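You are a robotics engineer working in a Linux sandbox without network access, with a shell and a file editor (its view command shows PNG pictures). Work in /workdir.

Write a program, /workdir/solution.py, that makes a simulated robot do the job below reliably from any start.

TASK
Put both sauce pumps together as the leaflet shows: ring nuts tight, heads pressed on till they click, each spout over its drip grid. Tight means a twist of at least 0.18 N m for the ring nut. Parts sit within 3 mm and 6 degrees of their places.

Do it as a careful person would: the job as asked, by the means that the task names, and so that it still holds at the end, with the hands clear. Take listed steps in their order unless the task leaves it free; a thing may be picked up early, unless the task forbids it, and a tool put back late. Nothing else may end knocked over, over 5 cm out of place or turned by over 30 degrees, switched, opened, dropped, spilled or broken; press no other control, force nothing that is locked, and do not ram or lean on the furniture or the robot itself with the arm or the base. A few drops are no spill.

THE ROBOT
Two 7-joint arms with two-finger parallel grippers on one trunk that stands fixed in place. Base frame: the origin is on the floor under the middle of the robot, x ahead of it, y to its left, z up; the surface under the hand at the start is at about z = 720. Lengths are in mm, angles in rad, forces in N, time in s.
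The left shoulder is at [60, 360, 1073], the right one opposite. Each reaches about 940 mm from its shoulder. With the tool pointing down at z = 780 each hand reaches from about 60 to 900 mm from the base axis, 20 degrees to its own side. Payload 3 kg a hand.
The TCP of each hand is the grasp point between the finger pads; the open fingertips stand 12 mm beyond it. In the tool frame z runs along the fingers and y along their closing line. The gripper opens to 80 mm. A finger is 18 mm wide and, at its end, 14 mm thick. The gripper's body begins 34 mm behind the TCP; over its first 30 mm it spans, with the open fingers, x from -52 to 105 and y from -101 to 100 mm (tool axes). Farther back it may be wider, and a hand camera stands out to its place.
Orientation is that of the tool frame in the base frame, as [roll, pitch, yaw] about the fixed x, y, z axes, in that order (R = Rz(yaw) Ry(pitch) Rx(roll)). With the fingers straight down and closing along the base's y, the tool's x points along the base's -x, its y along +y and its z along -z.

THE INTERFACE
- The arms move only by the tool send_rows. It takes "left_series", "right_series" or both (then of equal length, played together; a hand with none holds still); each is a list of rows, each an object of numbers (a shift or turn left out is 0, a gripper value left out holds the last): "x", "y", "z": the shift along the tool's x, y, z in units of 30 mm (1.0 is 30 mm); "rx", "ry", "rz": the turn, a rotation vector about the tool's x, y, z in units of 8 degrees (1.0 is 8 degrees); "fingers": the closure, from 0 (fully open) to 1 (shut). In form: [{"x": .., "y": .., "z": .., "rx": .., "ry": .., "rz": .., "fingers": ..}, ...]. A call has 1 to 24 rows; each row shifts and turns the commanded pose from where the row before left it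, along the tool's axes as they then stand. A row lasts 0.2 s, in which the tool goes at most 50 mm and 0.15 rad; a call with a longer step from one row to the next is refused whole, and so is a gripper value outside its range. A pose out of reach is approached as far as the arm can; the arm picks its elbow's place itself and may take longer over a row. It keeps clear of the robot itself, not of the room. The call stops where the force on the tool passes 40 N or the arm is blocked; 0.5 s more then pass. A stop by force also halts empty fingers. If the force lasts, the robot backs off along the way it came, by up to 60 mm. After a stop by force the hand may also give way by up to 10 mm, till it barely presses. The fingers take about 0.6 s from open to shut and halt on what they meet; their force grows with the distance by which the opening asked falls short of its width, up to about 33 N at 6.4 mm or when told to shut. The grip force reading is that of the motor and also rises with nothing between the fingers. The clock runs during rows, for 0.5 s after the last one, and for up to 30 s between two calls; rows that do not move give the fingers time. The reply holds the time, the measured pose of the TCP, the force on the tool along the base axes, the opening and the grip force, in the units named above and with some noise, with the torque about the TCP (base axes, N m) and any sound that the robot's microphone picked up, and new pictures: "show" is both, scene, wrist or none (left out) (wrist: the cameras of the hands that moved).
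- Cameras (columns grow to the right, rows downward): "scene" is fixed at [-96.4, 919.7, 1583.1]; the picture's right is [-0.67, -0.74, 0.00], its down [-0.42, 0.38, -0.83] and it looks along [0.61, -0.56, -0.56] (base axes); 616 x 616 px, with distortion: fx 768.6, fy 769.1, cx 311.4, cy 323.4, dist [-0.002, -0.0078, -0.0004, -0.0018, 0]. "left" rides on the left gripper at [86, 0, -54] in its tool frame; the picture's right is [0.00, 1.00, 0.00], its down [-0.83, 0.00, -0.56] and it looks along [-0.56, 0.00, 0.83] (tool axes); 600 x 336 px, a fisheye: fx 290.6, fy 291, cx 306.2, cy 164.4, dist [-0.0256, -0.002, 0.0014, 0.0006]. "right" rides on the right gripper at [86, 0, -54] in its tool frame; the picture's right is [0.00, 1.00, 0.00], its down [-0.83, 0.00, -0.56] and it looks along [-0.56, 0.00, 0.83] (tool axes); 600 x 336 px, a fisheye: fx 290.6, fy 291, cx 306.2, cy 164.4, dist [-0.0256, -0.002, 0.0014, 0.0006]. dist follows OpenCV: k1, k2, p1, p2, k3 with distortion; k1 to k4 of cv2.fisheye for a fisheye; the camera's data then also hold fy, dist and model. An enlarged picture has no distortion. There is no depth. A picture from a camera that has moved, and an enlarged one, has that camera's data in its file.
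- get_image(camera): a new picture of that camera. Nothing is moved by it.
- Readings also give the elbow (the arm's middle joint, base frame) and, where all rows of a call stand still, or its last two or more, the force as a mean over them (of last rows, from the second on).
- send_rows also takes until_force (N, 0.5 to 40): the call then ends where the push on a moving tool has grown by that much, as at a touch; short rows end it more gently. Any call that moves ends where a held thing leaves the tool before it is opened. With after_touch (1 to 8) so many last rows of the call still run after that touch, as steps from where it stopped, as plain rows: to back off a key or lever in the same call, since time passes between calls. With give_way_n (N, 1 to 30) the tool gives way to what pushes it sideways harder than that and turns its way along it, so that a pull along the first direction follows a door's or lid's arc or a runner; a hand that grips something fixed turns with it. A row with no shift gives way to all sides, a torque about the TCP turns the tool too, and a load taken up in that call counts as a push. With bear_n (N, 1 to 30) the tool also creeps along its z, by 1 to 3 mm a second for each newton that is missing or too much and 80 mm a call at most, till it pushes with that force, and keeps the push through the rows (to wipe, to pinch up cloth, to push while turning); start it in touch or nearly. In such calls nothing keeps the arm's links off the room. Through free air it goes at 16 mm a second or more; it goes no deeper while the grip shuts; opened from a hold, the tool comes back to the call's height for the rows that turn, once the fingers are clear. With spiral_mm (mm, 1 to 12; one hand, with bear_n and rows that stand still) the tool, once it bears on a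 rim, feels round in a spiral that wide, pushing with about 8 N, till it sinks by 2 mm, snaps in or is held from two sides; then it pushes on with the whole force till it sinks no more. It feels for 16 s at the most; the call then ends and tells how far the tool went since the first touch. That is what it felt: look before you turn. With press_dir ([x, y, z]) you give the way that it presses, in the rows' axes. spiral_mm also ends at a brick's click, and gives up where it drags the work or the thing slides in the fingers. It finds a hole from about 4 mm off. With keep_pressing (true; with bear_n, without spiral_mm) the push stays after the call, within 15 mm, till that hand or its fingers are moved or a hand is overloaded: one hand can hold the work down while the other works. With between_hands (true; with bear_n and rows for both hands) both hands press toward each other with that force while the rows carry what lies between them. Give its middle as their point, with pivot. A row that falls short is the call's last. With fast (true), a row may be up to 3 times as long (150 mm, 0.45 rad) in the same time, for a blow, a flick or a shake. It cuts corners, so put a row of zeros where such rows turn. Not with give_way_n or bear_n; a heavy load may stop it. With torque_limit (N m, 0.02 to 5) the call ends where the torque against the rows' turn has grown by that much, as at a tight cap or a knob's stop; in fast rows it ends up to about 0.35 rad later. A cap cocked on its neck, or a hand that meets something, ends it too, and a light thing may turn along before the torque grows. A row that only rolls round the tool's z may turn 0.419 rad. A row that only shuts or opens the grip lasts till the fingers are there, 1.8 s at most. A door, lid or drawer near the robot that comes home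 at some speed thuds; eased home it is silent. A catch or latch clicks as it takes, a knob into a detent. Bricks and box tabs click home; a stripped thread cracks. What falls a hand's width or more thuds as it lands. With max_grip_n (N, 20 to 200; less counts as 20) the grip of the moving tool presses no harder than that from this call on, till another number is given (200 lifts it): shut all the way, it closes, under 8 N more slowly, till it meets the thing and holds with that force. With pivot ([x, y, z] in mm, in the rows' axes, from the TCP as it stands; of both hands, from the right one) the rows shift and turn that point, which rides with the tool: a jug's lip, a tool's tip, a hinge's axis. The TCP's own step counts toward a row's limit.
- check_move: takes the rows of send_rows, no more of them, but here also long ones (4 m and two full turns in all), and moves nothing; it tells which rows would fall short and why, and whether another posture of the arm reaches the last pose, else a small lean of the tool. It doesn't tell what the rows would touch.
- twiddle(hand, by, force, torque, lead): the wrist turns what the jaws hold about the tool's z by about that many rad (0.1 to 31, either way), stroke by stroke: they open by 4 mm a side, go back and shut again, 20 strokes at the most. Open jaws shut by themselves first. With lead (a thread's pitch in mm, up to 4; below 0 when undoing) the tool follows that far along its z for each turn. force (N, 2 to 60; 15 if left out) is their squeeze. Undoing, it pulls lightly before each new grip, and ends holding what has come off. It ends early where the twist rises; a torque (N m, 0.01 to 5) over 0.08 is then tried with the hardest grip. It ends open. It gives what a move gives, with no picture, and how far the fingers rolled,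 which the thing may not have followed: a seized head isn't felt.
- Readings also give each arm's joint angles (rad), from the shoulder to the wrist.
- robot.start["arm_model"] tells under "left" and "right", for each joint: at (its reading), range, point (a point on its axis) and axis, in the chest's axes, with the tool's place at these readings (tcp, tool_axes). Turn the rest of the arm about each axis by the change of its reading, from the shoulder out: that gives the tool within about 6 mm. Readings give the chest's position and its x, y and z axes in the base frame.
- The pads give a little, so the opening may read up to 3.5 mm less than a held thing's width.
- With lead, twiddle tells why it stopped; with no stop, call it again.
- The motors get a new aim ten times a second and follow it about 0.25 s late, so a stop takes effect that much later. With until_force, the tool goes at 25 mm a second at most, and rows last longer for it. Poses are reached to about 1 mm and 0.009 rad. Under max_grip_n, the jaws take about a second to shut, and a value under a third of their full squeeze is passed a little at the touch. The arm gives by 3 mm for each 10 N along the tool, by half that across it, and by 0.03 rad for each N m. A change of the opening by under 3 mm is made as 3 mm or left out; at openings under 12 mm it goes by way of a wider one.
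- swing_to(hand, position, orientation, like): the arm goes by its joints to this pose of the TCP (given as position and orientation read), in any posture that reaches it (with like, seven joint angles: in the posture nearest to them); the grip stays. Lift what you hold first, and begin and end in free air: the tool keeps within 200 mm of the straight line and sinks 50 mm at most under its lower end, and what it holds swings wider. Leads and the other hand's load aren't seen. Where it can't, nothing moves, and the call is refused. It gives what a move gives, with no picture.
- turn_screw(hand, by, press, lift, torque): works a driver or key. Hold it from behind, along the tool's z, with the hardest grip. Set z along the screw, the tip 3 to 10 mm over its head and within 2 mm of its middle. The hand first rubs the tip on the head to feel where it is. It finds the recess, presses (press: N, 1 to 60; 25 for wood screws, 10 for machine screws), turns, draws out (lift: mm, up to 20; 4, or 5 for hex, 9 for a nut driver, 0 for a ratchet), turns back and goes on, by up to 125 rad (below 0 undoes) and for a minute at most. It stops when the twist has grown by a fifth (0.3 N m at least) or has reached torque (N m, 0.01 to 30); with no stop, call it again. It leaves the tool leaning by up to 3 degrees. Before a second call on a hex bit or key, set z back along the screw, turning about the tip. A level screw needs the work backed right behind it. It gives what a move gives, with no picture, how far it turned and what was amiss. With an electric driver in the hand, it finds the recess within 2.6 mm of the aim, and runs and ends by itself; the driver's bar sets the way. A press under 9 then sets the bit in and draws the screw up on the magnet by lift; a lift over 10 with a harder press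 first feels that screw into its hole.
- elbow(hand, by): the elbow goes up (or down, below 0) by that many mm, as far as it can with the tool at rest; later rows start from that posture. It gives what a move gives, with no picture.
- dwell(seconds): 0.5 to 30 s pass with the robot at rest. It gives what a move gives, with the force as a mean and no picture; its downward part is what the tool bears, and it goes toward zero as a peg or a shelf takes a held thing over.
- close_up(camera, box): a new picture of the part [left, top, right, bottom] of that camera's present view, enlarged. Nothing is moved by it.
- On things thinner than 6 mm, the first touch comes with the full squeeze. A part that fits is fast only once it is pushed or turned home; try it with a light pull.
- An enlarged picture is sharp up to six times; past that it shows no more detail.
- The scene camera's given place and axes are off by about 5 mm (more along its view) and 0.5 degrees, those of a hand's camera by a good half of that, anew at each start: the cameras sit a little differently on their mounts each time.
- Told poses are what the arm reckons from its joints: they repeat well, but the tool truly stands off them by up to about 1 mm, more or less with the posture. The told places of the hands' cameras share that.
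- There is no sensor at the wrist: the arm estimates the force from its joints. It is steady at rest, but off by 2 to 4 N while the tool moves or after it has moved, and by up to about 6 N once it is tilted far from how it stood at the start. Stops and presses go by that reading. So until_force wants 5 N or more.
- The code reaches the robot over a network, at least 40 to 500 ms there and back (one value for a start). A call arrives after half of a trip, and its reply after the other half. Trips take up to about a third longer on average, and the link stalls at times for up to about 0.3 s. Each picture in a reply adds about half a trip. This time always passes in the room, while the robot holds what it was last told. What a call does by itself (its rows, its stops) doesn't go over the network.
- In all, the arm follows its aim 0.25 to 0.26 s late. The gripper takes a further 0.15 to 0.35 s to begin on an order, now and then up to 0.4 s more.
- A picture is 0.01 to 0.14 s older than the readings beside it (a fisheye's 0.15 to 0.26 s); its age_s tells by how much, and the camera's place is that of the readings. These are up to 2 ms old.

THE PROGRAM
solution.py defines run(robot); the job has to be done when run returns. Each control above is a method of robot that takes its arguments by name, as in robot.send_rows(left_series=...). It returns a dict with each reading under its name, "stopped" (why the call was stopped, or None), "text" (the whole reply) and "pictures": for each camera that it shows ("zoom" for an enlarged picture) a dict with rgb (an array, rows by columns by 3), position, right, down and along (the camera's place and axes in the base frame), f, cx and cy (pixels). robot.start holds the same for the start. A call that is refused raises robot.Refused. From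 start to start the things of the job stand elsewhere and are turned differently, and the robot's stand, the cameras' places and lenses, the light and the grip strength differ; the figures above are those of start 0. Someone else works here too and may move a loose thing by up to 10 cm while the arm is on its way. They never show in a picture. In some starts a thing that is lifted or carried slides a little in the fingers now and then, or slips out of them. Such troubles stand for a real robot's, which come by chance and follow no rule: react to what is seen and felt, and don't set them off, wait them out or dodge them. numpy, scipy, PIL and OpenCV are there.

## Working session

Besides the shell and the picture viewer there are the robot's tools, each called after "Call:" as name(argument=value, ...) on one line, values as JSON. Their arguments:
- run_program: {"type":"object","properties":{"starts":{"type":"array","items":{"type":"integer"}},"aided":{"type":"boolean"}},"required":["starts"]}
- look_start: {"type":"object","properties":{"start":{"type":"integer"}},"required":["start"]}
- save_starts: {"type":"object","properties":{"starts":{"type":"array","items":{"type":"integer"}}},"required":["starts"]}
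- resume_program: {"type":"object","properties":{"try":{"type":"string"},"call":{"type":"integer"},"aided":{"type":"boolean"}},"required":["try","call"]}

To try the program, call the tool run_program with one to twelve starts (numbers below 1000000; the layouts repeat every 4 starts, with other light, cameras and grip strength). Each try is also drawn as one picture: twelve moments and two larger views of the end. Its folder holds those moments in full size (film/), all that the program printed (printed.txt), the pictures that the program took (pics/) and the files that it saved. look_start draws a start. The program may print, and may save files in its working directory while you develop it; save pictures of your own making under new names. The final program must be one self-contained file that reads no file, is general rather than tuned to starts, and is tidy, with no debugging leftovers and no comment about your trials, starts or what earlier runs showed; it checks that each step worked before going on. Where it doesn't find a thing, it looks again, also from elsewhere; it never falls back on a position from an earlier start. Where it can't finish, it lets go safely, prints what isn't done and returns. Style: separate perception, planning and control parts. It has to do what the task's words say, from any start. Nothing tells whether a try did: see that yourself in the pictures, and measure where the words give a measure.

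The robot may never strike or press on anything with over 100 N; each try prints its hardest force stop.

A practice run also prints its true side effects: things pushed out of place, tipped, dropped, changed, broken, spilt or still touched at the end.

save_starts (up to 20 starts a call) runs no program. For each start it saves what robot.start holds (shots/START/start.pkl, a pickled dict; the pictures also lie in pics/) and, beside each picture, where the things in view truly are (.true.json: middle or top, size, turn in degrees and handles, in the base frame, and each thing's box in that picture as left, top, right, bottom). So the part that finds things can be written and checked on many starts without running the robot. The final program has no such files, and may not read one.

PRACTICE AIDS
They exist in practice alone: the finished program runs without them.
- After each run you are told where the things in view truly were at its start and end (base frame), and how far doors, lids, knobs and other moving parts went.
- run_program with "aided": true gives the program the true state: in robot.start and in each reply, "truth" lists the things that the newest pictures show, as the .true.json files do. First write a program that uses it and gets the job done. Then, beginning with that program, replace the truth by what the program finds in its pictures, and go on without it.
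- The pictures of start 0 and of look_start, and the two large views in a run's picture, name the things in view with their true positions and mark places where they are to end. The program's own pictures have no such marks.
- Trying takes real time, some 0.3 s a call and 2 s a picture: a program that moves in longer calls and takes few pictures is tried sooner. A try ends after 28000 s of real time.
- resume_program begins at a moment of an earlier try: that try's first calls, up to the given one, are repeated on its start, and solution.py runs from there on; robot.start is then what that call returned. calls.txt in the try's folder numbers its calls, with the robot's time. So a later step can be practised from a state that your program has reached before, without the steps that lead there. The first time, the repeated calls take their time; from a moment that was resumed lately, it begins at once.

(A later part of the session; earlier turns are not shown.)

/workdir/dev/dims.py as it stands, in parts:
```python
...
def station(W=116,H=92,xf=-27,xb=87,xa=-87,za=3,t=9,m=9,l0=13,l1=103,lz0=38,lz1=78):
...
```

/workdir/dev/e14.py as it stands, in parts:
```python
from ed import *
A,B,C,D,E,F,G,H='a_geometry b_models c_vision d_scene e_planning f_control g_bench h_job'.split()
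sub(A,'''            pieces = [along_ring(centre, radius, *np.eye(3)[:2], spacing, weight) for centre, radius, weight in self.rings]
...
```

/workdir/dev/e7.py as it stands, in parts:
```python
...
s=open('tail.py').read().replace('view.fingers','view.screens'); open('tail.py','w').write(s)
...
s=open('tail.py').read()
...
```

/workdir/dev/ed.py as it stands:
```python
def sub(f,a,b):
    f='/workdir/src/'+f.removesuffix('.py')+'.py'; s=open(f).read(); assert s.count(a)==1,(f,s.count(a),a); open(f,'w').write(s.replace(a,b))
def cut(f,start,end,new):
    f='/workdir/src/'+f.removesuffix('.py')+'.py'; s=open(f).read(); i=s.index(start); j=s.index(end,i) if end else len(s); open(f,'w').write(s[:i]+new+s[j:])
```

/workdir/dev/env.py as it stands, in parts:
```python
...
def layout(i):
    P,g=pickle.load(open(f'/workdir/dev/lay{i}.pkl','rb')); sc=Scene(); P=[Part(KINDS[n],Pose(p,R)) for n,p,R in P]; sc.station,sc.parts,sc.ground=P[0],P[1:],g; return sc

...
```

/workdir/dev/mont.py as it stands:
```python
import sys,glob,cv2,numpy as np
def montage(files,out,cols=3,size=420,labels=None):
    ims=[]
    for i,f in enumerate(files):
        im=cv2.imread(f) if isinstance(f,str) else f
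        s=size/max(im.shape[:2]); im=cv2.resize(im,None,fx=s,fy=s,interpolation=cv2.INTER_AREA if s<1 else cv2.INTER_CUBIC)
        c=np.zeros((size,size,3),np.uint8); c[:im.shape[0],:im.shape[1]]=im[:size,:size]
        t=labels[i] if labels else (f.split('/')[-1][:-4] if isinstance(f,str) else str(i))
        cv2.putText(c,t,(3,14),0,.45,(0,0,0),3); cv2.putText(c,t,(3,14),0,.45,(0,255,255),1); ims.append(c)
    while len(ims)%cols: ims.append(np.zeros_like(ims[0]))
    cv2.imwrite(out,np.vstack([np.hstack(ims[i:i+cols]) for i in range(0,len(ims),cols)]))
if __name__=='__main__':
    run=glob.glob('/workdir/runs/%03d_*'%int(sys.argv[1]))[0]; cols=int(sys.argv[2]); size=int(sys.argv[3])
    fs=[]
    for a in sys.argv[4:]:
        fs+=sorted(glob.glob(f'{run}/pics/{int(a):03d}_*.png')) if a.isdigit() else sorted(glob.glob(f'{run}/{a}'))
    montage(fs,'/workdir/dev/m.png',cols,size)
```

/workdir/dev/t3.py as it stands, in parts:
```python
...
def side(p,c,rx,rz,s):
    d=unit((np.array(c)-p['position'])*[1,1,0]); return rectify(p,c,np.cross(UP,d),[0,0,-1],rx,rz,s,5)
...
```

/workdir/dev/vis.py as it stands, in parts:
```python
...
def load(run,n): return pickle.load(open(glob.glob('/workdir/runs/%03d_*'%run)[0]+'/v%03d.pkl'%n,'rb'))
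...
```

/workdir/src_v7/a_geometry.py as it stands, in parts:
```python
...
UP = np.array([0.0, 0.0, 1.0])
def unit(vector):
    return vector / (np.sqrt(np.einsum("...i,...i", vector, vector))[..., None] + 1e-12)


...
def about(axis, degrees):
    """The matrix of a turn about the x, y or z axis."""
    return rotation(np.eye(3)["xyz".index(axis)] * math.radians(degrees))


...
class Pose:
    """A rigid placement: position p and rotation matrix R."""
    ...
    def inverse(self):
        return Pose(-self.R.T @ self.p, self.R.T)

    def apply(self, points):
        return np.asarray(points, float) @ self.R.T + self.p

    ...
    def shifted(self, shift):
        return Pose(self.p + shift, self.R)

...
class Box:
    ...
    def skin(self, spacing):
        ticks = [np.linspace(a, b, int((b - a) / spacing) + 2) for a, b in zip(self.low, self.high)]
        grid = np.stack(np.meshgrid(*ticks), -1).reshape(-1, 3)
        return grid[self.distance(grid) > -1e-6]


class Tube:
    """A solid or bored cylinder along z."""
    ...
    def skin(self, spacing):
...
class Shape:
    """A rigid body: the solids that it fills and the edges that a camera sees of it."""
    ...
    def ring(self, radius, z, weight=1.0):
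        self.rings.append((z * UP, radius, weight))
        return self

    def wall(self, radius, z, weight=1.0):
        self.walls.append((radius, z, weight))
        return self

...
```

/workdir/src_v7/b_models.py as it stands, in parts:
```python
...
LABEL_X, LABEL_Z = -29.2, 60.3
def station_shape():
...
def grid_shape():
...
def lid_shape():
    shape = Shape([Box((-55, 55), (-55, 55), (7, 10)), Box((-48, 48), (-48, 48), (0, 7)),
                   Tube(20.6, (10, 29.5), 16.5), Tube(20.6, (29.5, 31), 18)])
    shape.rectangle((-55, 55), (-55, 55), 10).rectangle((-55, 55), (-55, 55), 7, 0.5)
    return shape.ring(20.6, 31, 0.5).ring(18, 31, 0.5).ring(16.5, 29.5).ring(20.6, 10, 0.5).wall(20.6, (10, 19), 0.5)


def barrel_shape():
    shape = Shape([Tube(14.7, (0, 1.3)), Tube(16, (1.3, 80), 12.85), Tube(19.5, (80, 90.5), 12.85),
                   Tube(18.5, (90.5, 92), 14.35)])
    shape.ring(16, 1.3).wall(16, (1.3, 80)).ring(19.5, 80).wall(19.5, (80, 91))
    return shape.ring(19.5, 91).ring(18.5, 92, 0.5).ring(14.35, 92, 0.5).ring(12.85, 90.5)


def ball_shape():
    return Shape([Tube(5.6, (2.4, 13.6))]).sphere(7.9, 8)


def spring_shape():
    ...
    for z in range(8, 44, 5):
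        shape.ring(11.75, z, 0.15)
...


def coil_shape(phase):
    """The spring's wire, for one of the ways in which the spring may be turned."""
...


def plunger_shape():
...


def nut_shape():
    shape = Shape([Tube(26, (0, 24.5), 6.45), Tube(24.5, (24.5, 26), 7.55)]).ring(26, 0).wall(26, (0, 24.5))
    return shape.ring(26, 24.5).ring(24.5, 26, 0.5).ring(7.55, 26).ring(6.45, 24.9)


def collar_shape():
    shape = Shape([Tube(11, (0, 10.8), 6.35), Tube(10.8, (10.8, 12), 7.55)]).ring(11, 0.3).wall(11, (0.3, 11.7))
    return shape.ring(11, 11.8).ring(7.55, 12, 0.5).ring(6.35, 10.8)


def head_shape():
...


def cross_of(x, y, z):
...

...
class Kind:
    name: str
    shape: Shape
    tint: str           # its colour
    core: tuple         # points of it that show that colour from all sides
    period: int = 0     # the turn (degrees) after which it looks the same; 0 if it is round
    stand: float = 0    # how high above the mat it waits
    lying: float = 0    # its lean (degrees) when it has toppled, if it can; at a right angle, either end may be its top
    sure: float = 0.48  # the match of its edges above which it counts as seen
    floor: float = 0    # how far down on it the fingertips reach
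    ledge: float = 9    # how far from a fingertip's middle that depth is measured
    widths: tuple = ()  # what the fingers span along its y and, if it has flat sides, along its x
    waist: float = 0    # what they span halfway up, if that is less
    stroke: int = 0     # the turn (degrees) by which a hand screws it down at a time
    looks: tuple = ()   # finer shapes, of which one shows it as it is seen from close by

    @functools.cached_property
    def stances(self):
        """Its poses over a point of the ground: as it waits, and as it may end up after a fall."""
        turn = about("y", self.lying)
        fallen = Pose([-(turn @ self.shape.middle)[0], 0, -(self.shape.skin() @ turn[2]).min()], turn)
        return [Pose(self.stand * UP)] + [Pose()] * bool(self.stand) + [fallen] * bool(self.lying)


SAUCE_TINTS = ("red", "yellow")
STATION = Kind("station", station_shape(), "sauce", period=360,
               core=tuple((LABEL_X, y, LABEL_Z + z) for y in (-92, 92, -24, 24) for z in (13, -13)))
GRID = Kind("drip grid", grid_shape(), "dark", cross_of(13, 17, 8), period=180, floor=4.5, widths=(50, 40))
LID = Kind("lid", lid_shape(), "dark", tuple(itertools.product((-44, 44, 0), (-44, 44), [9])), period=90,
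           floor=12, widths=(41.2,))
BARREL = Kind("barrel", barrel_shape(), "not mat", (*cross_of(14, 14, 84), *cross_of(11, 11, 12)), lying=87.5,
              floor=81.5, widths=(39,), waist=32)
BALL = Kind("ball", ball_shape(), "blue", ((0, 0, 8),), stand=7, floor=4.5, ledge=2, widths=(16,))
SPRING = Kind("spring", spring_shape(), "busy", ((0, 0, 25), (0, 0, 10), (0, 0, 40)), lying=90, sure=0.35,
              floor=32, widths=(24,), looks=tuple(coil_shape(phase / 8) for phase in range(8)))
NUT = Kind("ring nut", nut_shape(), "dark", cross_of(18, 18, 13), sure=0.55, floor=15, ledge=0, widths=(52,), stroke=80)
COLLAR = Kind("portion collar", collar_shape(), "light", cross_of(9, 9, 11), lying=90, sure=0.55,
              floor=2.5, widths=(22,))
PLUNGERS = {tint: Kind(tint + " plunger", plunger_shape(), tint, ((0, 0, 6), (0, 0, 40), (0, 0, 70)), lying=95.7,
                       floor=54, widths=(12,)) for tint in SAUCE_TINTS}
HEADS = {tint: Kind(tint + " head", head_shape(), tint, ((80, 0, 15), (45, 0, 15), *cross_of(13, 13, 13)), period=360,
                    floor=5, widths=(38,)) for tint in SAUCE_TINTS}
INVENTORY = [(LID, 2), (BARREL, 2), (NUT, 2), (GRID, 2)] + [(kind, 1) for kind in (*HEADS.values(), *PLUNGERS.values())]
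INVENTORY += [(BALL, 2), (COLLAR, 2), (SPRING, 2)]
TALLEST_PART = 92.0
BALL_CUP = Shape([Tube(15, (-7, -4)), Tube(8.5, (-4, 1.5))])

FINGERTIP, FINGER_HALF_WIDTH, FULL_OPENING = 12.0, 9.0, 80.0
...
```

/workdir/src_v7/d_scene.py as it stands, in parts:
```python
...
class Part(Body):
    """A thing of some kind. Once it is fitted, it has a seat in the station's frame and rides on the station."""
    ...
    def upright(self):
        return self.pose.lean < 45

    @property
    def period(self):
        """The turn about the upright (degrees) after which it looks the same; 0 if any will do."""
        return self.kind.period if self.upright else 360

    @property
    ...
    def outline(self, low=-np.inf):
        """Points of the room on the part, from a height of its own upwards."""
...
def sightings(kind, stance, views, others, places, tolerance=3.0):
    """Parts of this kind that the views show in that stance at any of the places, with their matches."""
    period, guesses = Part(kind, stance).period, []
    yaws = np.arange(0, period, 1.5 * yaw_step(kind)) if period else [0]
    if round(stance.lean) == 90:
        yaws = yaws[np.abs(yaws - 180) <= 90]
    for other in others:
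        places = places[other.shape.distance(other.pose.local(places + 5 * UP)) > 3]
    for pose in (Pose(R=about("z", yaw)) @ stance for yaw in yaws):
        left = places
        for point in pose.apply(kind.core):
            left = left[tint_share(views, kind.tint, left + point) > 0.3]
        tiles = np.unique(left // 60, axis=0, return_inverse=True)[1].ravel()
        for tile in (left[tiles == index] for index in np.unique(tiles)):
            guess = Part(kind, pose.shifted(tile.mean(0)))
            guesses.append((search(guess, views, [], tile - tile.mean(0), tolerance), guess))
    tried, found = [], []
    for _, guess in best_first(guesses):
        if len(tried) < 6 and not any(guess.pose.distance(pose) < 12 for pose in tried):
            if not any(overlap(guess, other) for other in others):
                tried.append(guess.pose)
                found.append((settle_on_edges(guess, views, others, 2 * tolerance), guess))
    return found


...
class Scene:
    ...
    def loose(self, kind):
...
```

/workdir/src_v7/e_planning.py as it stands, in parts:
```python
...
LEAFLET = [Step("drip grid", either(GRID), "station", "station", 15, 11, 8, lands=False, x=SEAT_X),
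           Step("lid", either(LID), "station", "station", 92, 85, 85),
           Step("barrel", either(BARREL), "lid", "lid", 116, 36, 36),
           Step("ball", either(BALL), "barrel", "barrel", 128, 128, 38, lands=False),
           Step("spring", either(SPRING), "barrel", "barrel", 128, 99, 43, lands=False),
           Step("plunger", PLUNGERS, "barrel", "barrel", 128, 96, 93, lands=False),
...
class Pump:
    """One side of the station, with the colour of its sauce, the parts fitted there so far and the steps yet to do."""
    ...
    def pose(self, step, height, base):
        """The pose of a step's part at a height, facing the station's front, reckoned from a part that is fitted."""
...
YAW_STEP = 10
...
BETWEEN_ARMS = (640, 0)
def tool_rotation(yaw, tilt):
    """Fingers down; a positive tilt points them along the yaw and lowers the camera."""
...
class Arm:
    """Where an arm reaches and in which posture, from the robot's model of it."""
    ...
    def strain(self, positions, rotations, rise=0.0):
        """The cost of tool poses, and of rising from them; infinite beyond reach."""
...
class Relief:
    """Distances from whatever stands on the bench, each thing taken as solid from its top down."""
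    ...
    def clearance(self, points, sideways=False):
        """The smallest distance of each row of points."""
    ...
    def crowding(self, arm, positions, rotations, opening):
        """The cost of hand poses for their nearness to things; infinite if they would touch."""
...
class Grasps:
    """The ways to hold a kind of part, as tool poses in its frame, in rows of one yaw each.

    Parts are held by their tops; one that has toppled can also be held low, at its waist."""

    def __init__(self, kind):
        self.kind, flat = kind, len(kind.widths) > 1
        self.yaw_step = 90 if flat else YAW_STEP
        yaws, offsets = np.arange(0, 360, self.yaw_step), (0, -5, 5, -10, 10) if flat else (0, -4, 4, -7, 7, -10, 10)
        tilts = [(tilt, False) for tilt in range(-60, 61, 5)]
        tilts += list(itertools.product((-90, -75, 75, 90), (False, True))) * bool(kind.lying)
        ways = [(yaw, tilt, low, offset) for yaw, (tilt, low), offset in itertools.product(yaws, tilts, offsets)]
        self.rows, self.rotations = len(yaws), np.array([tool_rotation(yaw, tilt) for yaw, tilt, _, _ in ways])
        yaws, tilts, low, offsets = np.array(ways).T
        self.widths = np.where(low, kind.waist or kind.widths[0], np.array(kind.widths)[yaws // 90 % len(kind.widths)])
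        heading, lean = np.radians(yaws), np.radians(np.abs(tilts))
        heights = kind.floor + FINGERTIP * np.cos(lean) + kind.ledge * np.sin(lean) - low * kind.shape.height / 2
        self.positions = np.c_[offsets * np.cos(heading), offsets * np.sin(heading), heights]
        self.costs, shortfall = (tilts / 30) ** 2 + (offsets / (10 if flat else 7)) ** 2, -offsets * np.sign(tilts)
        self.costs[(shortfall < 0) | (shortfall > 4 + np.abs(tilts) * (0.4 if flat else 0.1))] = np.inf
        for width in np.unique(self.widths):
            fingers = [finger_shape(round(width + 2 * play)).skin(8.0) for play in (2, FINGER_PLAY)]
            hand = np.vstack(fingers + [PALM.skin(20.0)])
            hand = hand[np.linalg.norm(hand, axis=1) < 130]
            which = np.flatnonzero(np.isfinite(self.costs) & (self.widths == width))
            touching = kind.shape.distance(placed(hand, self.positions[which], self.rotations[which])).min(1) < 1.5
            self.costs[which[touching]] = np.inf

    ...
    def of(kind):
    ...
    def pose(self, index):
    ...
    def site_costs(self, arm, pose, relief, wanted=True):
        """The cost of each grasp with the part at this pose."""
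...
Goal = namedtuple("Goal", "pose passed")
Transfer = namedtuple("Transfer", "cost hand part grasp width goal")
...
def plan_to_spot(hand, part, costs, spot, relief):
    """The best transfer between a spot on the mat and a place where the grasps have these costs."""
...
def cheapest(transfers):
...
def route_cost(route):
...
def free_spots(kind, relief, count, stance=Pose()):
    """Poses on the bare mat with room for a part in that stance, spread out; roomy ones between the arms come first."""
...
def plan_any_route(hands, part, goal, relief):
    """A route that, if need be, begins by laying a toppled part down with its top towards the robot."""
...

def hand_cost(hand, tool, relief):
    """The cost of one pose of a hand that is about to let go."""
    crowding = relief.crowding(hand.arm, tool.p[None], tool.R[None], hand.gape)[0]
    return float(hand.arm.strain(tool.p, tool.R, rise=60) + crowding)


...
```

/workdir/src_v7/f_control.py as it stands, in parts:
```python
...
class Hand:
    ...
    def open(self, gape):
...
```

View /workdir/dev/m.png

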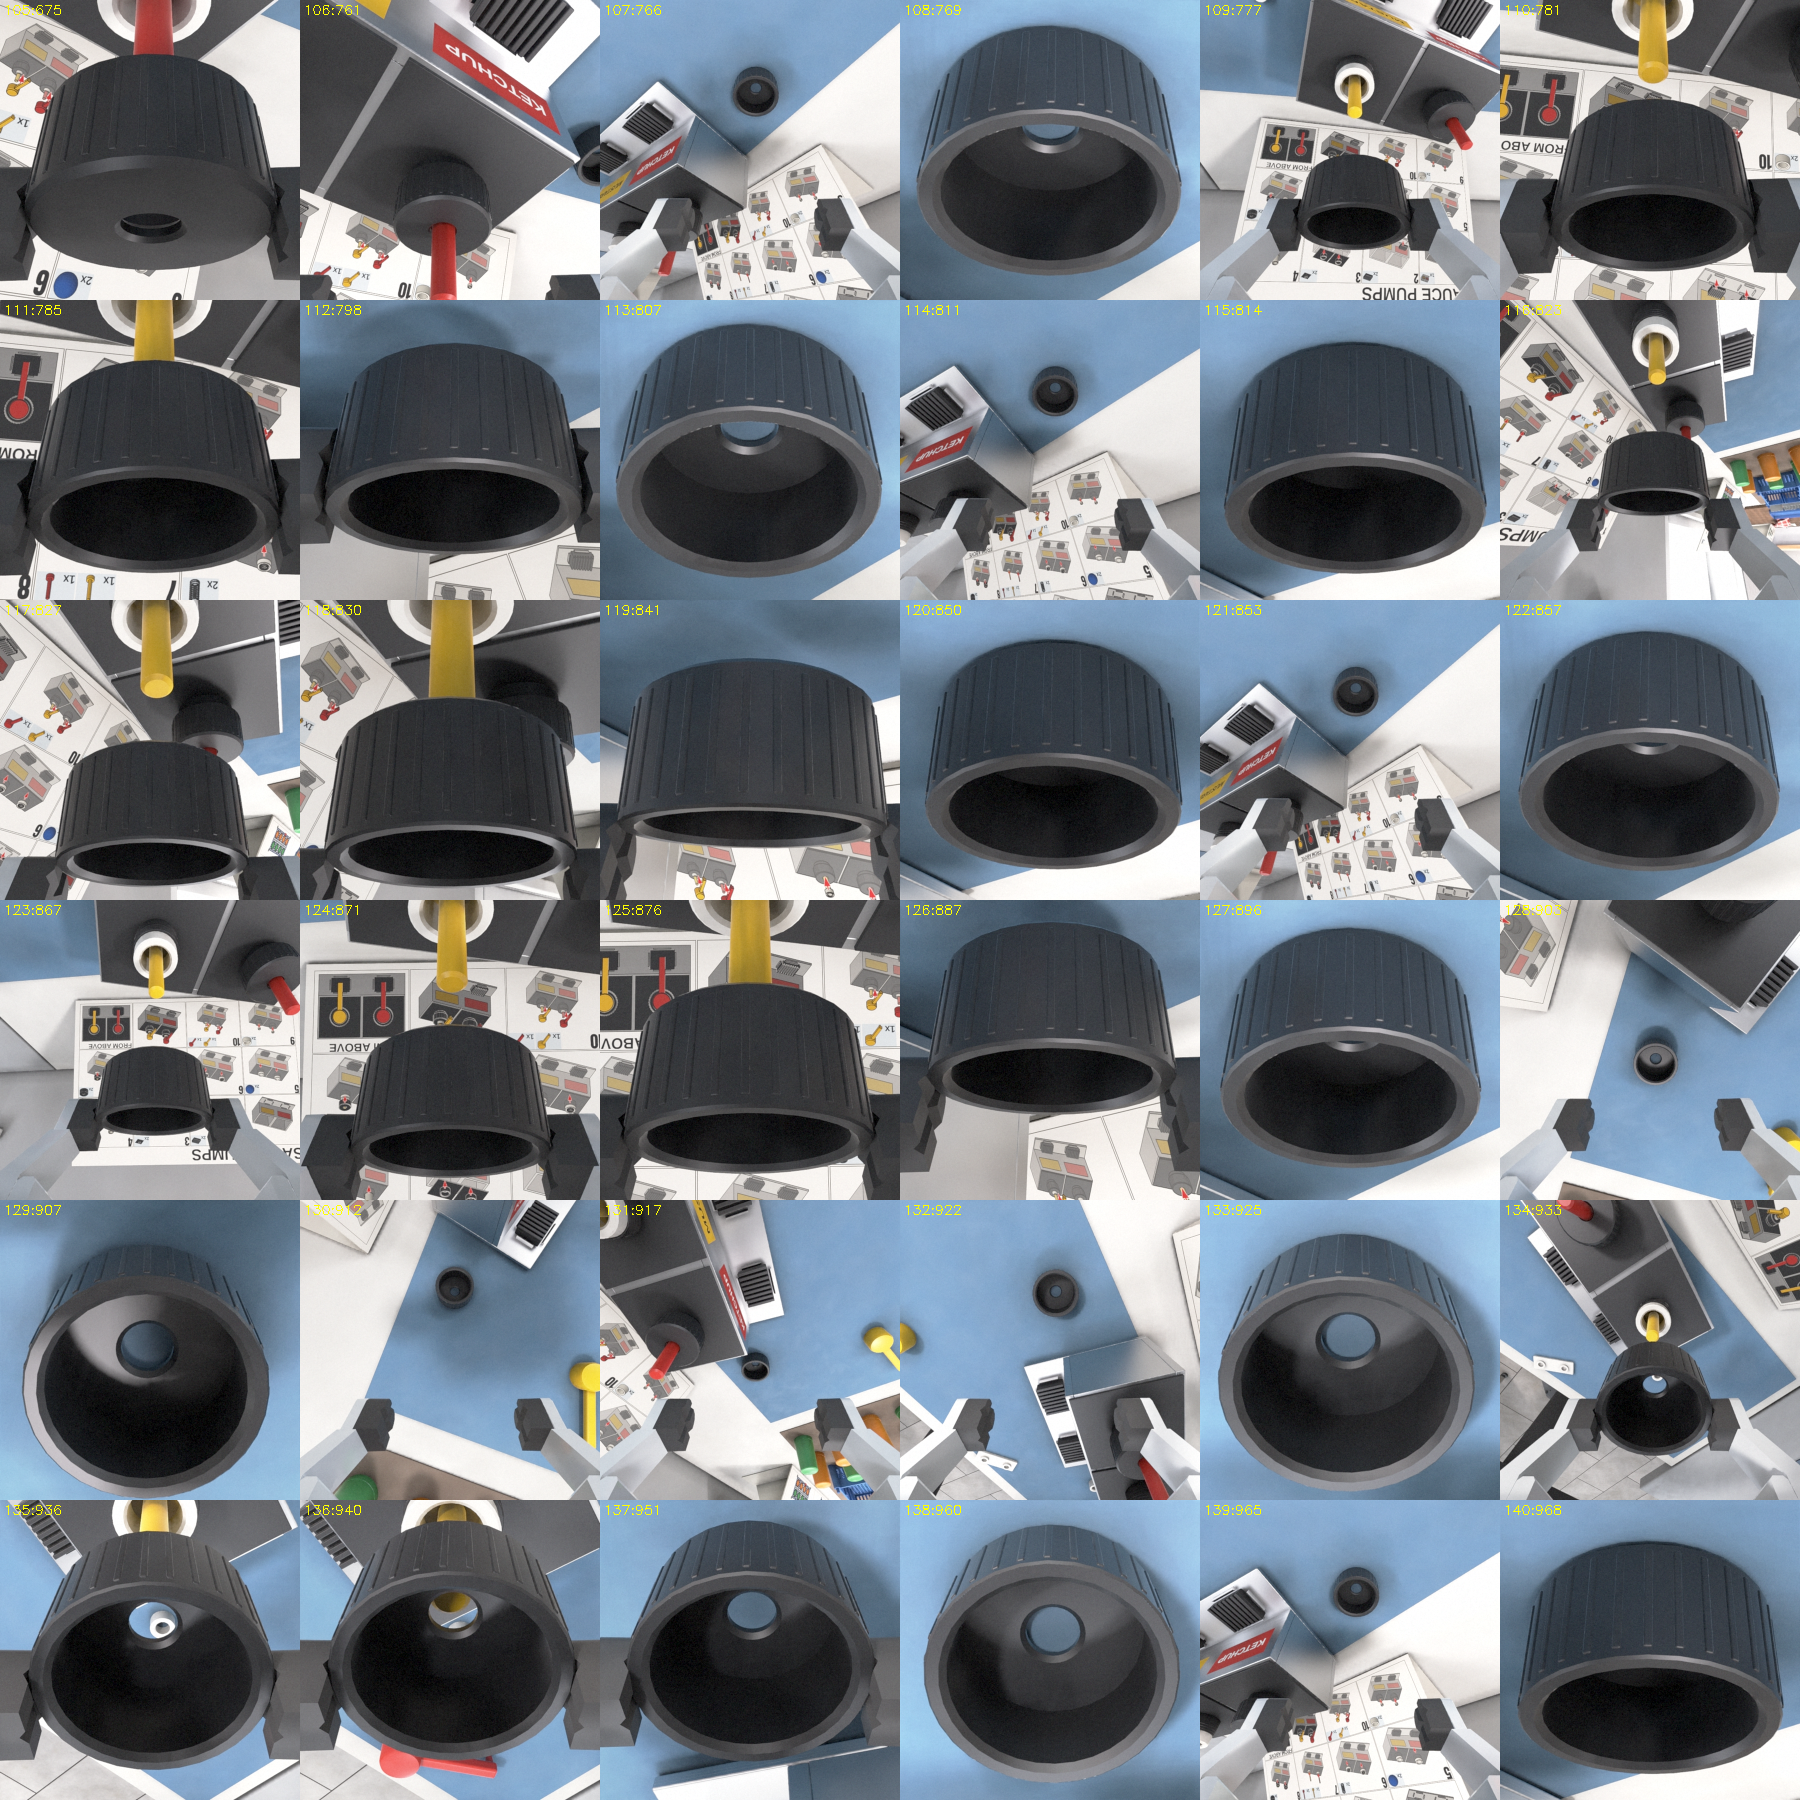

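```bash
cd /workdir/dev; cat > e1.py <<'EOF'
from ed import *
cut('b_models','def nut_shape','def collar_shape','''def nut_shape():
    shape = Shape([Tube(26, (0, 22), 21.3), Tube(26, (22, 24.5), 6.45), Tube(24.5, (24.5, 26), 7.55)])
    shape.ring(26, 0).wall(26, (0, 24.5)).ring(26, 24.5).ring(24.5, 26, 0.5).ring(7.55, 26).ring(6.45, 24.9)
    return shape.ring(21.3, 1.2).ring(22.6, 0, 0.5).ring(6.45, 23, 0.5)


''')
sub('b_models','''    lying: float = 0    # its lean (degrees) when it has toppled, if it can; at a right angle, either end may be its top
''','''    falls: tuple = ()   # how it may lie after a fall: its lean and its turn about its own axis (degrees)
    even: bool = False  # whether either end may be its top
''')
cut('b_models','''        turn = about("y", self.lying)''','''

SAUCE_TINTS''','''        turns = [about("y", lean) @ about("z", spin) for lean, spin in self.falls]
        fallen = [Pose(-np.append(turn[:2] @ self.shape.middle, (self.shape.skin() @ turn[2]).min()), turn)
                  for turn in turns]
        return [Pose(self.stand * UP)] + [Pose()] * bool(self.stand) + fallen

    @property
    def flips(self):
        """Whether it may come to lie upside down."""
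        return UPSIDE_DOWN in self.falls
''')
cut('b_models','SAUCE_TINTS = (','INVENTORY = ','''SAUCE_TINTS = ("red", "yellow")
ON_SIDE, UPSIDE_DOWN = (90, 0), (180, 0)
STATION = Kind("station", station_shape(), "sauce", period=360,
               core=tuple((LABEL_X, y, LABEL_Z + z) for y in (-92, 92, -24, 24) for z in (13, -13)))
GRID = Kind("drip grid", grid_shape(), "dark", cross_of(13, 17, 8), period=180, falls=(ON_SIDE, (90, 90), UPSIDE_DOWN),
            floor=4.5, widths=(50, 40))
LID = Kind("lid", lid_shape(), "dark", tuple(itertools.product((-44, 44, 0), (-44, 44), [9])), period=90,
           floor=12, widths=(41.2,))
BARREL = Kind("barrel", barrel_shape(), "not mat", (*cross_of(14, 14, 84), *cross_of(11, 11, 12)), falls=((87.5, 0),),
              floor=81.5, widths=(39,), waist=32)
BALL = Kind("ball", ball_shape(), "blue", ((0, 0, 8),), stand=7, floor=4.5, ledge=2, widths=(16,))
SPRING = Kind("spring", spring_shape(), "busy", ((0, 0, 25), (0, 0, 10), (0, 0, 40)), falls=(ON_SIDE,), even=True,
              sure=0.35, floor=32, widths=(24,), looks=tuple(coil_shape(phase / 8) for phase in range(8)))
NUT = Kind("ring nut", nut_shape(), "dark", cross_of(18, 18, 13), falls=(ON_SIDE, UPSIDE_DOWN), sure=0.55,
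           floor=15, ledge=0, widths=(52,), stroke=80)
COLLAR = Kind("portion collar", collar_shape(), "light", cross_of(9, 9, 11), falls=(ON_SIDE,), even=True, sure=0.55,
              floor=2.5, widths=(22,))
PLUNGERS = {tint: Kind(tint + " plunger", plunger_shape(), tint, ((0, 0, 6), (0, 0, 40), (0, 0, 70)),
                       falls=((95.7, 0),), floor=54, widths=(12,)) for tint in SAUCE_TINTS}
HEADS = {tint: Kind(tint + " head", head_shape(), tint, ((80, 0, 15), (45, 0, 15), *cross_of(13, 13, 13)), period=360,
                    falls=((90, 82), (90, -82), (90, 135), UPSIDE_DOWN), floor=5, widths=(38,)) for tint in SAUCE_TINTS}
''')
sub('d_scene','''        return self.pose.lean < 45

''','''        return self.pose.lean < 45

    @property
    def on_side(self):
        return 45 <= self.pose.lean < 135

''')
sub('d_scene','return self.kind.period if self.upright else 360','return 360 if self.on_side else self.kind.period')
sub('d_scene','    if round(stance.lean) == 90:','    if kind.even and period:')
cut('e_planning','''    Parts are held by their tops;''','''        self.costs[(shortfall''','''    Parts are held by their tops. One that may lie upside down can also be held by its foot, one that may topple
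    at its waist."""

    def __init__(self, kind):
        self.kind, flat = kind, len(kind.widths) > 1
        self.yaw_step = 90 if flat else YAW_STEP
        yaws, offsets = np.arange(0, 360, self.yaw_step), (0, -5, 5, -10, 10) if flat else (0, -4, 4, -7, 7, -10, 10)
        tilts = [(tilt, False) for tilt in range(-60, 61, 5)]
        if kind.flips:
            tilts += [(tilt + 180, False) for tilt, _ in tilts]
        elif kind.falls:
            tilts += itertools.product((-90, -75, 75, 90), (False, True))
        ways = [(yaw, tilt, low, offset) for yaw, (tilt, low), offset in itertools.product(yaws, tilts, offsets)]
        self.rows, self.rotations = len(yaws), np.array([tool_rotation(yaw, tilt) for yaw, tilt, _, _ in ways])
        yaws, tilts, low, offsets = np.array(ways).T
        self.widths = np.where(low, kind.waist or kind.widths[0], np.array(kind.widths)[yaws // 90 % len(kind.widths)])
        by_foot, tilts = tilts > 90, np.minimum(tilts, 180 - tilts)
        heading, lean = np.radians(yaws), np.radians(np.abs(tilts))
        heights = kind.floor + FINGERTIP * np.cos(lean) + kind.ledge * np.sin(lean) - low * kind.shape.height / 2
        heights = np.where(by_foot, kind.shape.height - heights, heights)
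        self.positions = np.c_[offsets * np.cos(heading), offsets * np.sin(heading), heights]
        self.costs, shortfall = (tilts / 30) ** 2 + (offsets / (10 if flat else 7)) ** 2, -offsets * np.sign(tilts)
''')
EOF
python3 e1.py; cat > t50.py <<'EOF'
from env import *
class H:
    def __init__(s,st,side): s.arm=Arm(st,side); s.side=side
L=2
sc=layout(L); st=pickle.load(open(f'/workdir/shots/{L}/start.pkl','rb')); hands=[H(st,'right'),H(st,'left')]
print(hands[0].arm.ranges.round(), hands[0].arm.length, hands[0].arm.upper+hands[0].arm.fore)
for p in sc.parts: print(p.kind.name,p.pose.p.round())
print(sc.station.pose.p,sc.station.pose.yaw)
def tl(R): return np.degrees(np.arctan2(-R[2,0],-R[2,2]))
for kind in (NUT,GRID,HEADS['red']):
    part=sc.loose(kind)[0]; relief=Relief(sc,part); spot=free_spots(kind,relief,1)[0]; keep=part.pose
    part.pose=Pose(spot.p)@kind.stances[-1]; G=Grasps.of(kind)
    sources={h:G.site_costs(h.arm,part.pose,relief) for h in hands}
    print(kind.name,spot.p,[s.min() for s in sources.values()])
    for stance in kind.stances[1:-1]:
      for yaw in range(0,360,45):
        t=time.time()
        goal=Pose(spot.p,about('z',yaw))@stance
        T=cheapest(plan_to_spot(h,part,sources[h],goal,relief) for h in hands)
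        p2=Part(kind,goal); s2={h:G.site_costs(h.arm,goal,relief) for h in hands}
        U=cheapest(plan_to_spot(h,p2,s2[h],Pose(spot.p,about('z',y2)),relief) for h in hands for y2 in (range(0,kind.period,45) if kind.period else [0]))
        f=lambda T:'%s c%.1f tilt %.0f->%.0f'%(T.hand.side[0],T.cost,tl((T.part.pose@T.grasp).R),tl((T.goal@T.grasp).R))
        print('  yaw',yaw,f(T),'|',f(U),'%.1fs'%(time.time()-t))
    part.pose=keep
EOF
python3 t50.py
```

```text
[[-164.  164.]
 [ -99.   99.]
 [-164.  164.]
 [   6.  174.]
 [-164.  164.]
 [ -33.  179.]
 [-209.  119.]] 207.05417 719.3733442113157
lid [880. -43. 723.]
lid [891. 416. 723.]
barrel [ 890. -145.  723.]
barrel [877. 562. 723.]
ring nut [720. -47. 723.]
ring nut [701. 367. 723.]
drip grid [599. 346. 723.]
drip grid [621.  86. 723.]
red head [602. -38. 723.]
yellow head [646. 443. 723.]
red plunger [786. 425. 723.]
yellow plunger [747. 534. 723.]
ball [614. 155. 730.]
ball [589. 191. 730.]
portion collar [732.  15. 723.]
portion collar [780.   4. 723.]
spring [ 781. -141.  723.]
spring [ 781. -190.  723.]
[820.87 186.91 722.91] -14.426546297159513
ring nut [712.   -68.   722.91] [np.float64(0.3161823109962396), np.float64(0.43194686221592826)]
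  yaw 0 r cinf tilt 120->-150 | r cinf tilt -150->-60 0.1s
  yaw 45 r c12.5 tilt -50->40 | r cinf tilt -150->-60 0.1s
  yaw 90 r c12.2 tilt 35->-55 | r cinf tilt -150->-60 0.1s
  yaw 135 r cinf tilt 120->-150 | r c7.1 tilt -55->35 0.1s
  yaw 180 r cinf tilt 120->-150 | r cinf tilt -150->-60 0.1s
  yaw 225 r cinf tilt 120->-150 | r c12.5 tilt 40->-50 0.1s
  yaw 270 r cinf tilt 120->-150 | r c12.2 tilt -55->35 0.1s
  yaw 315 r c7.1 tilt 35->-55 | r cinf tilt -150->-60 0.1s
drip grid [ 696.   -168.    722.91] [np.float64(0.41410065200228535), np.float64(1.2172778340503714)]
  yaw 0 r cinf tilt 120->-150 | r cinf tilt -150->-60 0.0s
  yaw 45 r cinf tilt 120->-150 | r cinf tilt -150->-60 0.0s
  yaw 90 r c9.4 tilt 30->-60 | r cinf tilt -150->-60 0.0s
  yaw 135 r cinf tilt 120->-150 | r cinf tilt -150->-60 0.0s
  yaw 180 r cinf tilt 120->-150 | r cinf tilt -150->-60 0.0s
  yaw 225 r cinf tilt 120->-150 | r cinf tilt -150->-60 0.0s
  yaw 270 r cinf tilt 120->-150 | r c9.3 tilt -60->30 0.0s
  yaw 315 r cinf tilt 120->-150 | r cinf tilt -150->-60 0.0s
  yaw 0 r cinf tilt 120->-105 | r cinf tilt -105->-60 0.0s
  yaw 45 r cinf tilt 120->-105 | r cinf tilt -105->-60 0.0s
  yaw 90 r cinf tilt 120->-105 | r cinf tilt -105->-60 0.0s
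  yaw 135 r cinf tilt 120->-105 | r cinf tilt -105->-60 0.0s
  yaw 180 r cinf tilt 120->-105 | r cinf tilt -105->-60 0.0s
  yaw 225 r cinf tilt 120->-105 | r cinf tilt -105->-60 0.0s
  yaw 270 r cinf tilt 120->-105 | r c6.6 tilt -60->30 0.0s
  yaw 315 r cinf tilt 120->-105 | r cinf tilt -105->-60 0.0s
red head [636.    -8.   722.91] [np.float64(0.43863064582936656), np.float64(0.37253404644784516)]
  yaw 0 r cinf tilt 120->-150 | r cinf tilt -150->-60 0.1s
  yaw 45 r cinf tilt 120->-150 | r cinf tilt -150->-60 0.1s
  yaw 90 r cinf tilt 120->-150 | r cinf tilt -150->-60 0.1s
  yaw 135 r cinf tilt 120->-150 | r cinf tilt -150->-60 0.1s
  yaw 180 r cinf tilt 120->-150 | r cinf tilt -150->-60 0.1s
  yaw 225 r cinf tilt 120->-150 | r cinf tilt -150->-60 0.1s
  yaw 270 r cinf tilt 120->-150 | r cinf tilt -150->-60 0.1s
  yaw 315 r cinf tilt 120->-150 | r cinf tilt -150->-60 0.1s
  yaw 0 r cinf tilt 120->-150 | r cinf tilt -150->-60 0.1s
  yaw 45 r cinf tilt 120->-150 | r cinf tilt -150->-60 0.1s
  yaw 90 r cinf tilt 120->-150 | r cinf tilt -150->-60 0.1s
  yaw 135 r cinf tilt 120->-150 | r cinf tilt -150->-60 0.1s
  yaw 180 r cinf tilt 120->-150 | r cinf tilt -150->-60 0.1s
  yaw 225 r cinf tilt 120->-150 | r cinf tilt -150->-60 0.1s
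  yaw 270 r cinf tilt 120->-150 | r cinf tilt -150->-60 0.1s
  yaw 315 r cinf tilt 120->-150 | r cinf tilt -150->-60 0.1s
  yaw 0 r cinf tilt 120->30 | r cinf tilt 30->-60 0.1s
  yaw 45 r cinf tilt 120->30 | r cinf tilt 30->-60 0.1s
  yaw 90 r cinf tilt 120->30 | r cinf tilt 30->-60 0.2s
  yaw 135 r cinf tilt 120->30 | r cinf tilt 30->-60 0.2s
  yaw 180 r cinf tilt 120->30 | r cinf tilt 30->-60 0.1s
  yaw 225 r cinf tilt 120->30 | r cinf tilt 30->-60 0.2s
  yaw 270 r cinf tilt 120->30 | r cinf tilt 30->-60 0.1s
  yaw 315 r cinf tilt 120->30 | r cinf tilt 30->-60 0.2s
```

```bash
cd /workdir/dev; cp ../src_v7/e_planning.py ../src/e_planning.py; cat > e2.py <<'EOF'
from ed import *
sub('e_planning','* bool(kind.lying)','* (bool(kind.falls) and not kind.flip)')
sub('b_models','''    @property
    def flips(self):
        """Whether it may come to lie upside down."""
        return UPSIDE_DOWN in self.falls
''','''    @property
    def flip(self):
        """The motion that turns it over within its own outline, if it is so squat that it may lie upside down."""
        return Pose(self.shape.height * UP, about("x", 180)) if UPSIDE_DOWN in self.falls else None
''')
sub('b_models','(90, -82), (90, 135), UPSIDE_DOWN)','(90, -82), UPSIDE_DOWN)')
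sub('e_planning','''def hand_cost(hand, tool, relief):''','''def sideways(hand):
    """The turn that takes a hand from pointing down to pointing at the other one."""
    return about("x", -90 * hand.arm.sign)


def plan_turning(hands, scene, part):
    """The transfers by which a hand takes an upside-down part by its foot and the other, in the air, by its top.

    Their fingers are crosswise."""
    grasps, relief, flip = Grasps.of(part.kind), Relief(scene, part), part.kind.flip
    crosswise = np.isfinite(np.roll(grasps.costs, len(grasps.costs) // 4))
    costs = {hand: grasps.site_costs(hand.arm, part.pose @ flip, relief, crosswise) + grasps.costs for hand in hands}
    giver, taker = sorted(hands, key=lambda hand: costs[hand].min())
    first = costs[giver].argmin()
    by_foot = flip @ grasps.pose(first)
    second = np.argmax(giver.arm.sign * grasps.rotations[:, :, 0] @ by_foot.R[:, 1] - 9 * grasps.costs)
    by_top = grasps.pose(second)
    meeting = Pose((*BETWEEN_ARMS, relief.top + 110), sideways(taker) @ tool_rotation(0, 0)) @ by_top.inverse()
    return [Transfer(costs[giver][first], giver, part, by_foot, grasps.widths[first], meeting),
            Transfer(0, taker, part, by_top, grasps.widths[second], meeting)]


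def plan_shove(hands, scene, part, shoves):
    """The best transfer along the mat with the open fingers astride a part, of infinite cost if there is none.

    Each of the shoves is a cost, a point for the fingertips, a shift, and a direction for the fingers' closing line
    (zero if any will do)."""
    attitudes = np.array([tool_rotation(*angles) for angles in itertools.product(range(0, 360, 5), range(-55, 56, 5))])
    crowded, clear = Relief(scene), Relief(scene, part)
    best = Transfer(np.inf, hands[0], part, Pose(), FULL_OPENING, part.pose)
    for hand, (cost, tips, shift, line) in itertools.product(hands, shoves):
        swept = np.vstack([part.outline() + share * shift + 5 * UP for share in (0.4, 0.7, 1)])
        rotations = attitudes[np.abs(attitudes[:, :, 1] @ line) >= 0.98 * np.linalg.norm(line)]
        positions = tips - FINGERTIP * rotations[:, :, 2]
        costs = cost + 8 * (1 + rotations[:, 2, 2]) + hand.arm.strain(positions, rotations, rise=60)
        which = np.flatnonzero(costs < best.cost)
        if len(which) and clear.clearance(swept, sideways=True) >= 3:
            costs = costs[which] + sum(relief.crowding(hand.arm, positions[which] + way, rotations[which], FULL_OPENING)
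                                       for relief, way in ((crowded, 0), (clear, shift)))
            tool = Pose(positions[which[costs.argmin()]], rotations[which[costs.argmin()]])
            best = cheapest([best, best._replace(cost=costs.min(), hand=hand, grasp=part.pose.inverse() @ tool,
                                                 goal=part.pose.shifted(shift))])
    return best


def plan_tipping(hands, scene, part):
    """The shove that pushes a squat part over from its side onto its foot, passing just over it once it stands."""
    tips = part.pose.apply(part.shape.height / 2 * UP)
    tips[2], forward = scene.height + part.shape.height + 5, unit(-part.pose.axis * [1, 1, 0])
    return plan_shove(hands, scene, part, [(0, tips, 60 * forward, forward)] * part.on_side)


def plan_haul(hands, scene, part):
    """The shove that draws a fallen part towards the robot, pinched in whatever way the fingers get round it."""
    shoulder = min((hand.arm.shoulder for hand in hands), key=lambda point: np.linalg.norm(point - part.middle))
    inward = unit((shoulder - part.middle) * [1, 1, 0])
    spine = part.pose.apply(np.outer((0.5, 0.25, 0.75), part.shape.height * UP))
    return plan_shove(hands, scene, part, [((turn / 30) ** 2, tips, 70 * about("z", turn) @ inward, np.zeros(3))
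                                           for turn in (0, 30, -30, 60, -60, 90, -90) for tips in spine])


def hand_cost(hand, tool, relief):''')
EOF
python3 e2.py; cat > t51.py <<'EOF'
from env import *
class H:
    def __init__(s,st,side): s.arm=Arm(st,side); s.side=side
L=1
sc=layout(L); st=pickle.load(open(f'/workdir/shots/{L}/start.pkl','rb')); hands=[H(st,'right'),H(st,'left')]
def tl(R): return np.degrees(np.arctan2(-R[2,0],-R[2,2]))
def f(T):
    a=T.part.pose@T.grasp
    return '%s c%.1f tilt %.0f yaw %.0f at %s -> %s'%(T.hand.side[0],T.cost,tl(a.R),np.degrees(np.arctan2(a.R[1,1],a.R[0,1]))-90,a.p.round(),(T.goal@T.grasp).p.round())
for kind in (NUT,GRID,HEADS['red'],HEADS['yellow']):
  for part in sc.loose(kind):
    keep=part.pose; part.pose=keep@kind.flip; t=time.time()
    A,B=plan_turning(hands,sc,part); print(kind.name,f(A),'|',B.width,(A.goal@A.grasp).R.round(2).tolist(),(B.goal@B.grasp).R.round(2).tolist(),'%.1fs'%(time.time()-t))
    for stance in kind.stances[1:-1]:
        out=[]
        for yaw in range(0,360,60):
            part.pose=Pose(keep.p,about('z',yaw))@stance
            out.append('%.1f'%plan_tipping(hands,sc,part).cost)
        print('   tip',out)
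    part.pose=keep
pump=Pump(sc.station,1,'red'); goal=Goal(pump.pose(LEAFLET[2],36,sc.station),[])
part=max(sc.loose(BARREL),key=lambda p:p.pose.p[1])
for xy in ((929,480),(960,540),(980,560),(920,-150),(960,-180)):
    for yaw in range(0,360,45):
        part.pose=Pose((*xy,sc.height),about('z',yaw))@BARREL.stances[1]; t=time.time()
        c=route_cost(plan_any_route(hands,part,goal,Relief(sc,part)))
        print(xy,yaw,'route %.1f'%c,f(plan_haul(hands,sc,part)),'%.1fs'%(time.time()-t))
EOF
python3 t51.py
```

```text
ring nut r c0.4 tilt 5 yaw 30 at [725. -37. 750.] -> [640. -28. 943.] | 52 [[0.0, 1.0, -0.0], [0.09, 0.0, 1.0], [1.0, -0.0, -0.09]] [[-1.0, 0.0, 0.0], [-0.0, 0.0, -1.0], [0.0, -1.0, -0.0]] 1.0s
   tip ['0.9', '0.9', '3.6', 'inf', 'inf', '0.7']
ring nut l c0.4 tilt 0 yaw -20 at [742. 411. 750.] -> [640.  28. 943.] | 52 [[-0.0, -1.0, 0.0], [0.0, -0.0, -1.0], [1.0, -0.0, 0.0]] [[-1.0, -0.0, 0.0], [0.0, 0.0, 1.0], [0.0, 1.0, -0.0]] 0.3s
   tip ['inf', '0.9', 'inf', 'inf', 'inf', '4.5']
drip grid l c0.4 tilt 0 yaw -11 at [638. 274. 739.] -> [640.  18. 943.] | 40 [[-0.0, -1.0, -0.0], [0.0, 0.0, -1.0], [1.0, -0.0, 0.0]] [[-1.0, 0.0, 0.0], [0.0, 0.0, 1.0], [0.0, 1.0, -0.0]] 0.3s
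   tip ['1.0', '2.5', '0.8', 'inf', '0.8', '0.7']
   tip ['1.2', '3.0', '1.0', 'inf', '1.0', '0.9']
drip grid l c0.5 tilt -5 yaw 3 at [608.  67. 740.] -> [640.  19. 943.] | 40 [[-0.0, -1.0, 0.0], [0.09, -0.0, -1.0], [1.0, -0.0, 0.09]] [[-1.0, 0.0, 0.0], [0.0, 0.0, 1.0], [0.0, 1.0, -0.0]] 0.2s
   tip ['0.7', '0.6', '0.7', 'inf', '0.6', '0.6']
   tip ['1.0', '0.9', '0.9', 'inf', '0.9', '0.9']
red head l c0.7 tilt 0 yaw -28 at [601. -46. 739.] -> [639.   8. 947.] | 38 [[-0.17, -0.98, 0.0], [0.0, -0.0, -1.0], [0.98, -0.17, 0.0]] [[-1.0, -0.0, 0.0], [0.0, 0.0, 1.0], [0.0, 1.0, -0.0]] 0.9s
   tip ['0.7', '0.6', '4.8', '0.7', 'inf', 'inf']
   tip ['0.7', '0.5', '0.5', '0.7', 'inf', 'inf']
yellow head l c0.7 tilt 0 yaw -29 at [653. 377. 740.] -> [640.   8. 939.] | 38 [[-0.0, -1.0, -0.0], [0.0, 0.0, -1.0], [1.0, -0.0, 0.0]] [[-1.0, -0.0, 0.0], [0.0, 0.0, 1.0], [0.0, 1.0, -0.0]] 1.0s
   tip ['1.1', 'inf', 'inf', 'inf', 'inf', '0.6']
   tip ['0.9', 'inf', 'inf', 'inf', 'inf', '0.6']
(929, 480) 0 route inf r cinf tilt 92 yaw 0 at [883. 480. 739.] -> [883. 480. 739.] 1.7s
(929, 480) 45 route inf r cinf tilt 92 yaw 45 at [897. 448. 739.] -> [897. 448. 739.] 1.0s
(929, 480) 90 route inf r cinf tilt 92 yaw 90 at [929. 434. 739.] -> [929. 434. 739.] 1.0s
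(929, 480) 135 route inf r cinf tilt 92 yaw -225 at [961. 448. 739.] -> [961. 448. 739.] 1.1s
(929, 480) 180 route 18.6 r cinf tilt 92 yaw -180 at [975. 480. 739.] -> [975. 480. 739.] 2.5s
(929, 480) 225 route inf r cinf tilt 92 yaw -135 at [961. 512. 739.] -> [961. 512. 739.] 1.0s
(929, 480) 270 route inf r cinf tilt 92 yaw -90 at [929. 526. 739.] -> [929. 526. 739.] 1.1s
(929, 480) 315 route inf r cinf tilt 92 yaw -45 at [897. 512. 739.] -> [897. 512. 739.] 1.0s
(960, 540) 0 route inf r cinf tilt 92 yaw 0 at [914. 540. 739.] -> [914. 540. 739.] 0.6s
(960, 540) 45 route inf r cinf tilt 92 yaw 45 at [928. 508. 739.] -> [928. 508. 739.] 0.6s
(960, 540) 90 route inf r cinf tilt 92 yaw 90 at [960. 494. 739.] -> [960. 494. 739.] 0.6s
(960, 540) 135 route inf r cinf tilt 92 yaw -225 at [992. 508. 739.] -> [992. 508. 739.] 0.6s
(960, 540) 180 route 33.6 r cinf tilt 92 yaw -180 at [1006.  540.  739.] -> [1006.  540.  739.] 8.8s
(960, 540) 225 route inf r cinf tilt 92 yaw -135 at [992. 572. 739.] -> [992. 572. 739.] 0.6s
(960, 540) 270 route inf r cinf tilt 92 yaw -90 at [960. 586. 739.] -> [960. 586. 739.] 0.6s
(960, 540) 315 route inf r cinf tilt 92 yaw -45 at [928. 572. 739.] -> [928. 572. 739.] 0.5s
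(980, 560) 0 route inf r cinf tilt 92 yaw 0 at [934. 560. 739.] -> [934. 560. 739.] 0.5s
(980, 560) 45 route inf r cinf tilt 92 yaw 45 at [948. 528. 739.] -> [948. 528. 739.] 0.6s
(980, 560) 90 route inf r cinf tilt 92 yaw 90 at [980. 514. 739.] -> [980. 514. 739.] 0.6s
(980, 560) 135 route inf r cinf tilt 92 yaw -225 at [1012.  528.  739.] -> [1012.  528.  739.] 0.6s
(980, 560) 180 route inf r cinf tilt 92 yaw -180 at [1026.  560.  739.] -> [1026.  560.  739.] 0.6s
(980, 560) 225 route inf r cinf tilt 92 yaw -135 at [1012.  592.  739.] -> [1012.  592.  739.] 0.6s
(980, 560) 270 route inf r cinf tilt 92 yaw -90 at [980. 606. 739.] -> [980. 606. 739.] 0.5s
(980, 560) 315 route inf r cinf tilt 92 yaw -45 at [948. 592. 739.] -> [948. 592. 739.] 0.5s
(920, -150) 0 route inf r cinf tilt 92 yaw 0 at [ 874. -150.  739.] -> [ 874. -150.  739.] 0.7s
(920, -150) 45 route inf r cinf tilt 92 yaw 45 at [ 888. -182.  739.] -> [ 888. -182.  739.] 0.7s
(920, -150) 90 route inf r cinf tilt 92 yaw 90 at [ 920. -196.  739.] -> [ 920. -196.  739.] 0.9s
(920, -150) 135 route inf r cinf tilt 92 yaw -225 at [ 952. -182.  739.] -> [ 952. -182.  739.] 0.7s
(920, -150) 180 route inf r cinf tilt 92 yaw -180 at [ 966. -150.  739.] -> [ 966. -150.  739.] 0.8s
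(920, -150) 225 route inf r cinf tilt 92 yaw -135 at [ 952. -118.  739.] -> [ 952. -118.  739.] 0.8s
(920, -150) 270 route inf r cinf tilt 92 yaw -90 at [ 920. -104.  739.] -> [ 920. -104.  739.] 1.0s
(920, -150) 315 route inf r cinf tilt 92 yaw -45 at [ 888. -118.  739.] -> [ 888. -118.  739.] 0.8s
(960, -180) 0 route inf r cinf tilt 92 yaw 0 at [ 914. -180.  739.] -> [ 914. -180.  739.] 0.6s
(960, -180) 45 route inf r cinf tilt 92 yaw 45 at [ 928. -212.  739.] -> [ 928. -212.  739.] 0.6s
(960, -180) 90 route inf r cinf tilt 92 yaw 90 at [ 960. -226.  739.] -> [ 960. -226.  739.] 0.6s
(960, -180) 135 route inf r cinf tilt 92 yaw -225 at [ 992. -212.  739.] -> [ 992. -212.  739.] 0.6s
(960, -180) 180 route inf r cinf tilt 92 yaw -180 at [1006. -180.  739.] -> [1006. -180.  739.] 0.6s
(960, -180) 225 route inf r cinf tilt 92 yaw -135 at [ 992. -148.  739.] -> [ 992. -148.  739.] 0.7s
(960, -180) 270 route inf r cinf tilt 92 yaw -90 at [ 960. -134.  739.] -> [ 960. -134.  739.] 0.6s
(960, -180) 315 route inf r cinf tilt 92 yaw -45 at [ 928. -148.  739.] -> [ 928. -148.  739.] 0.6s
```

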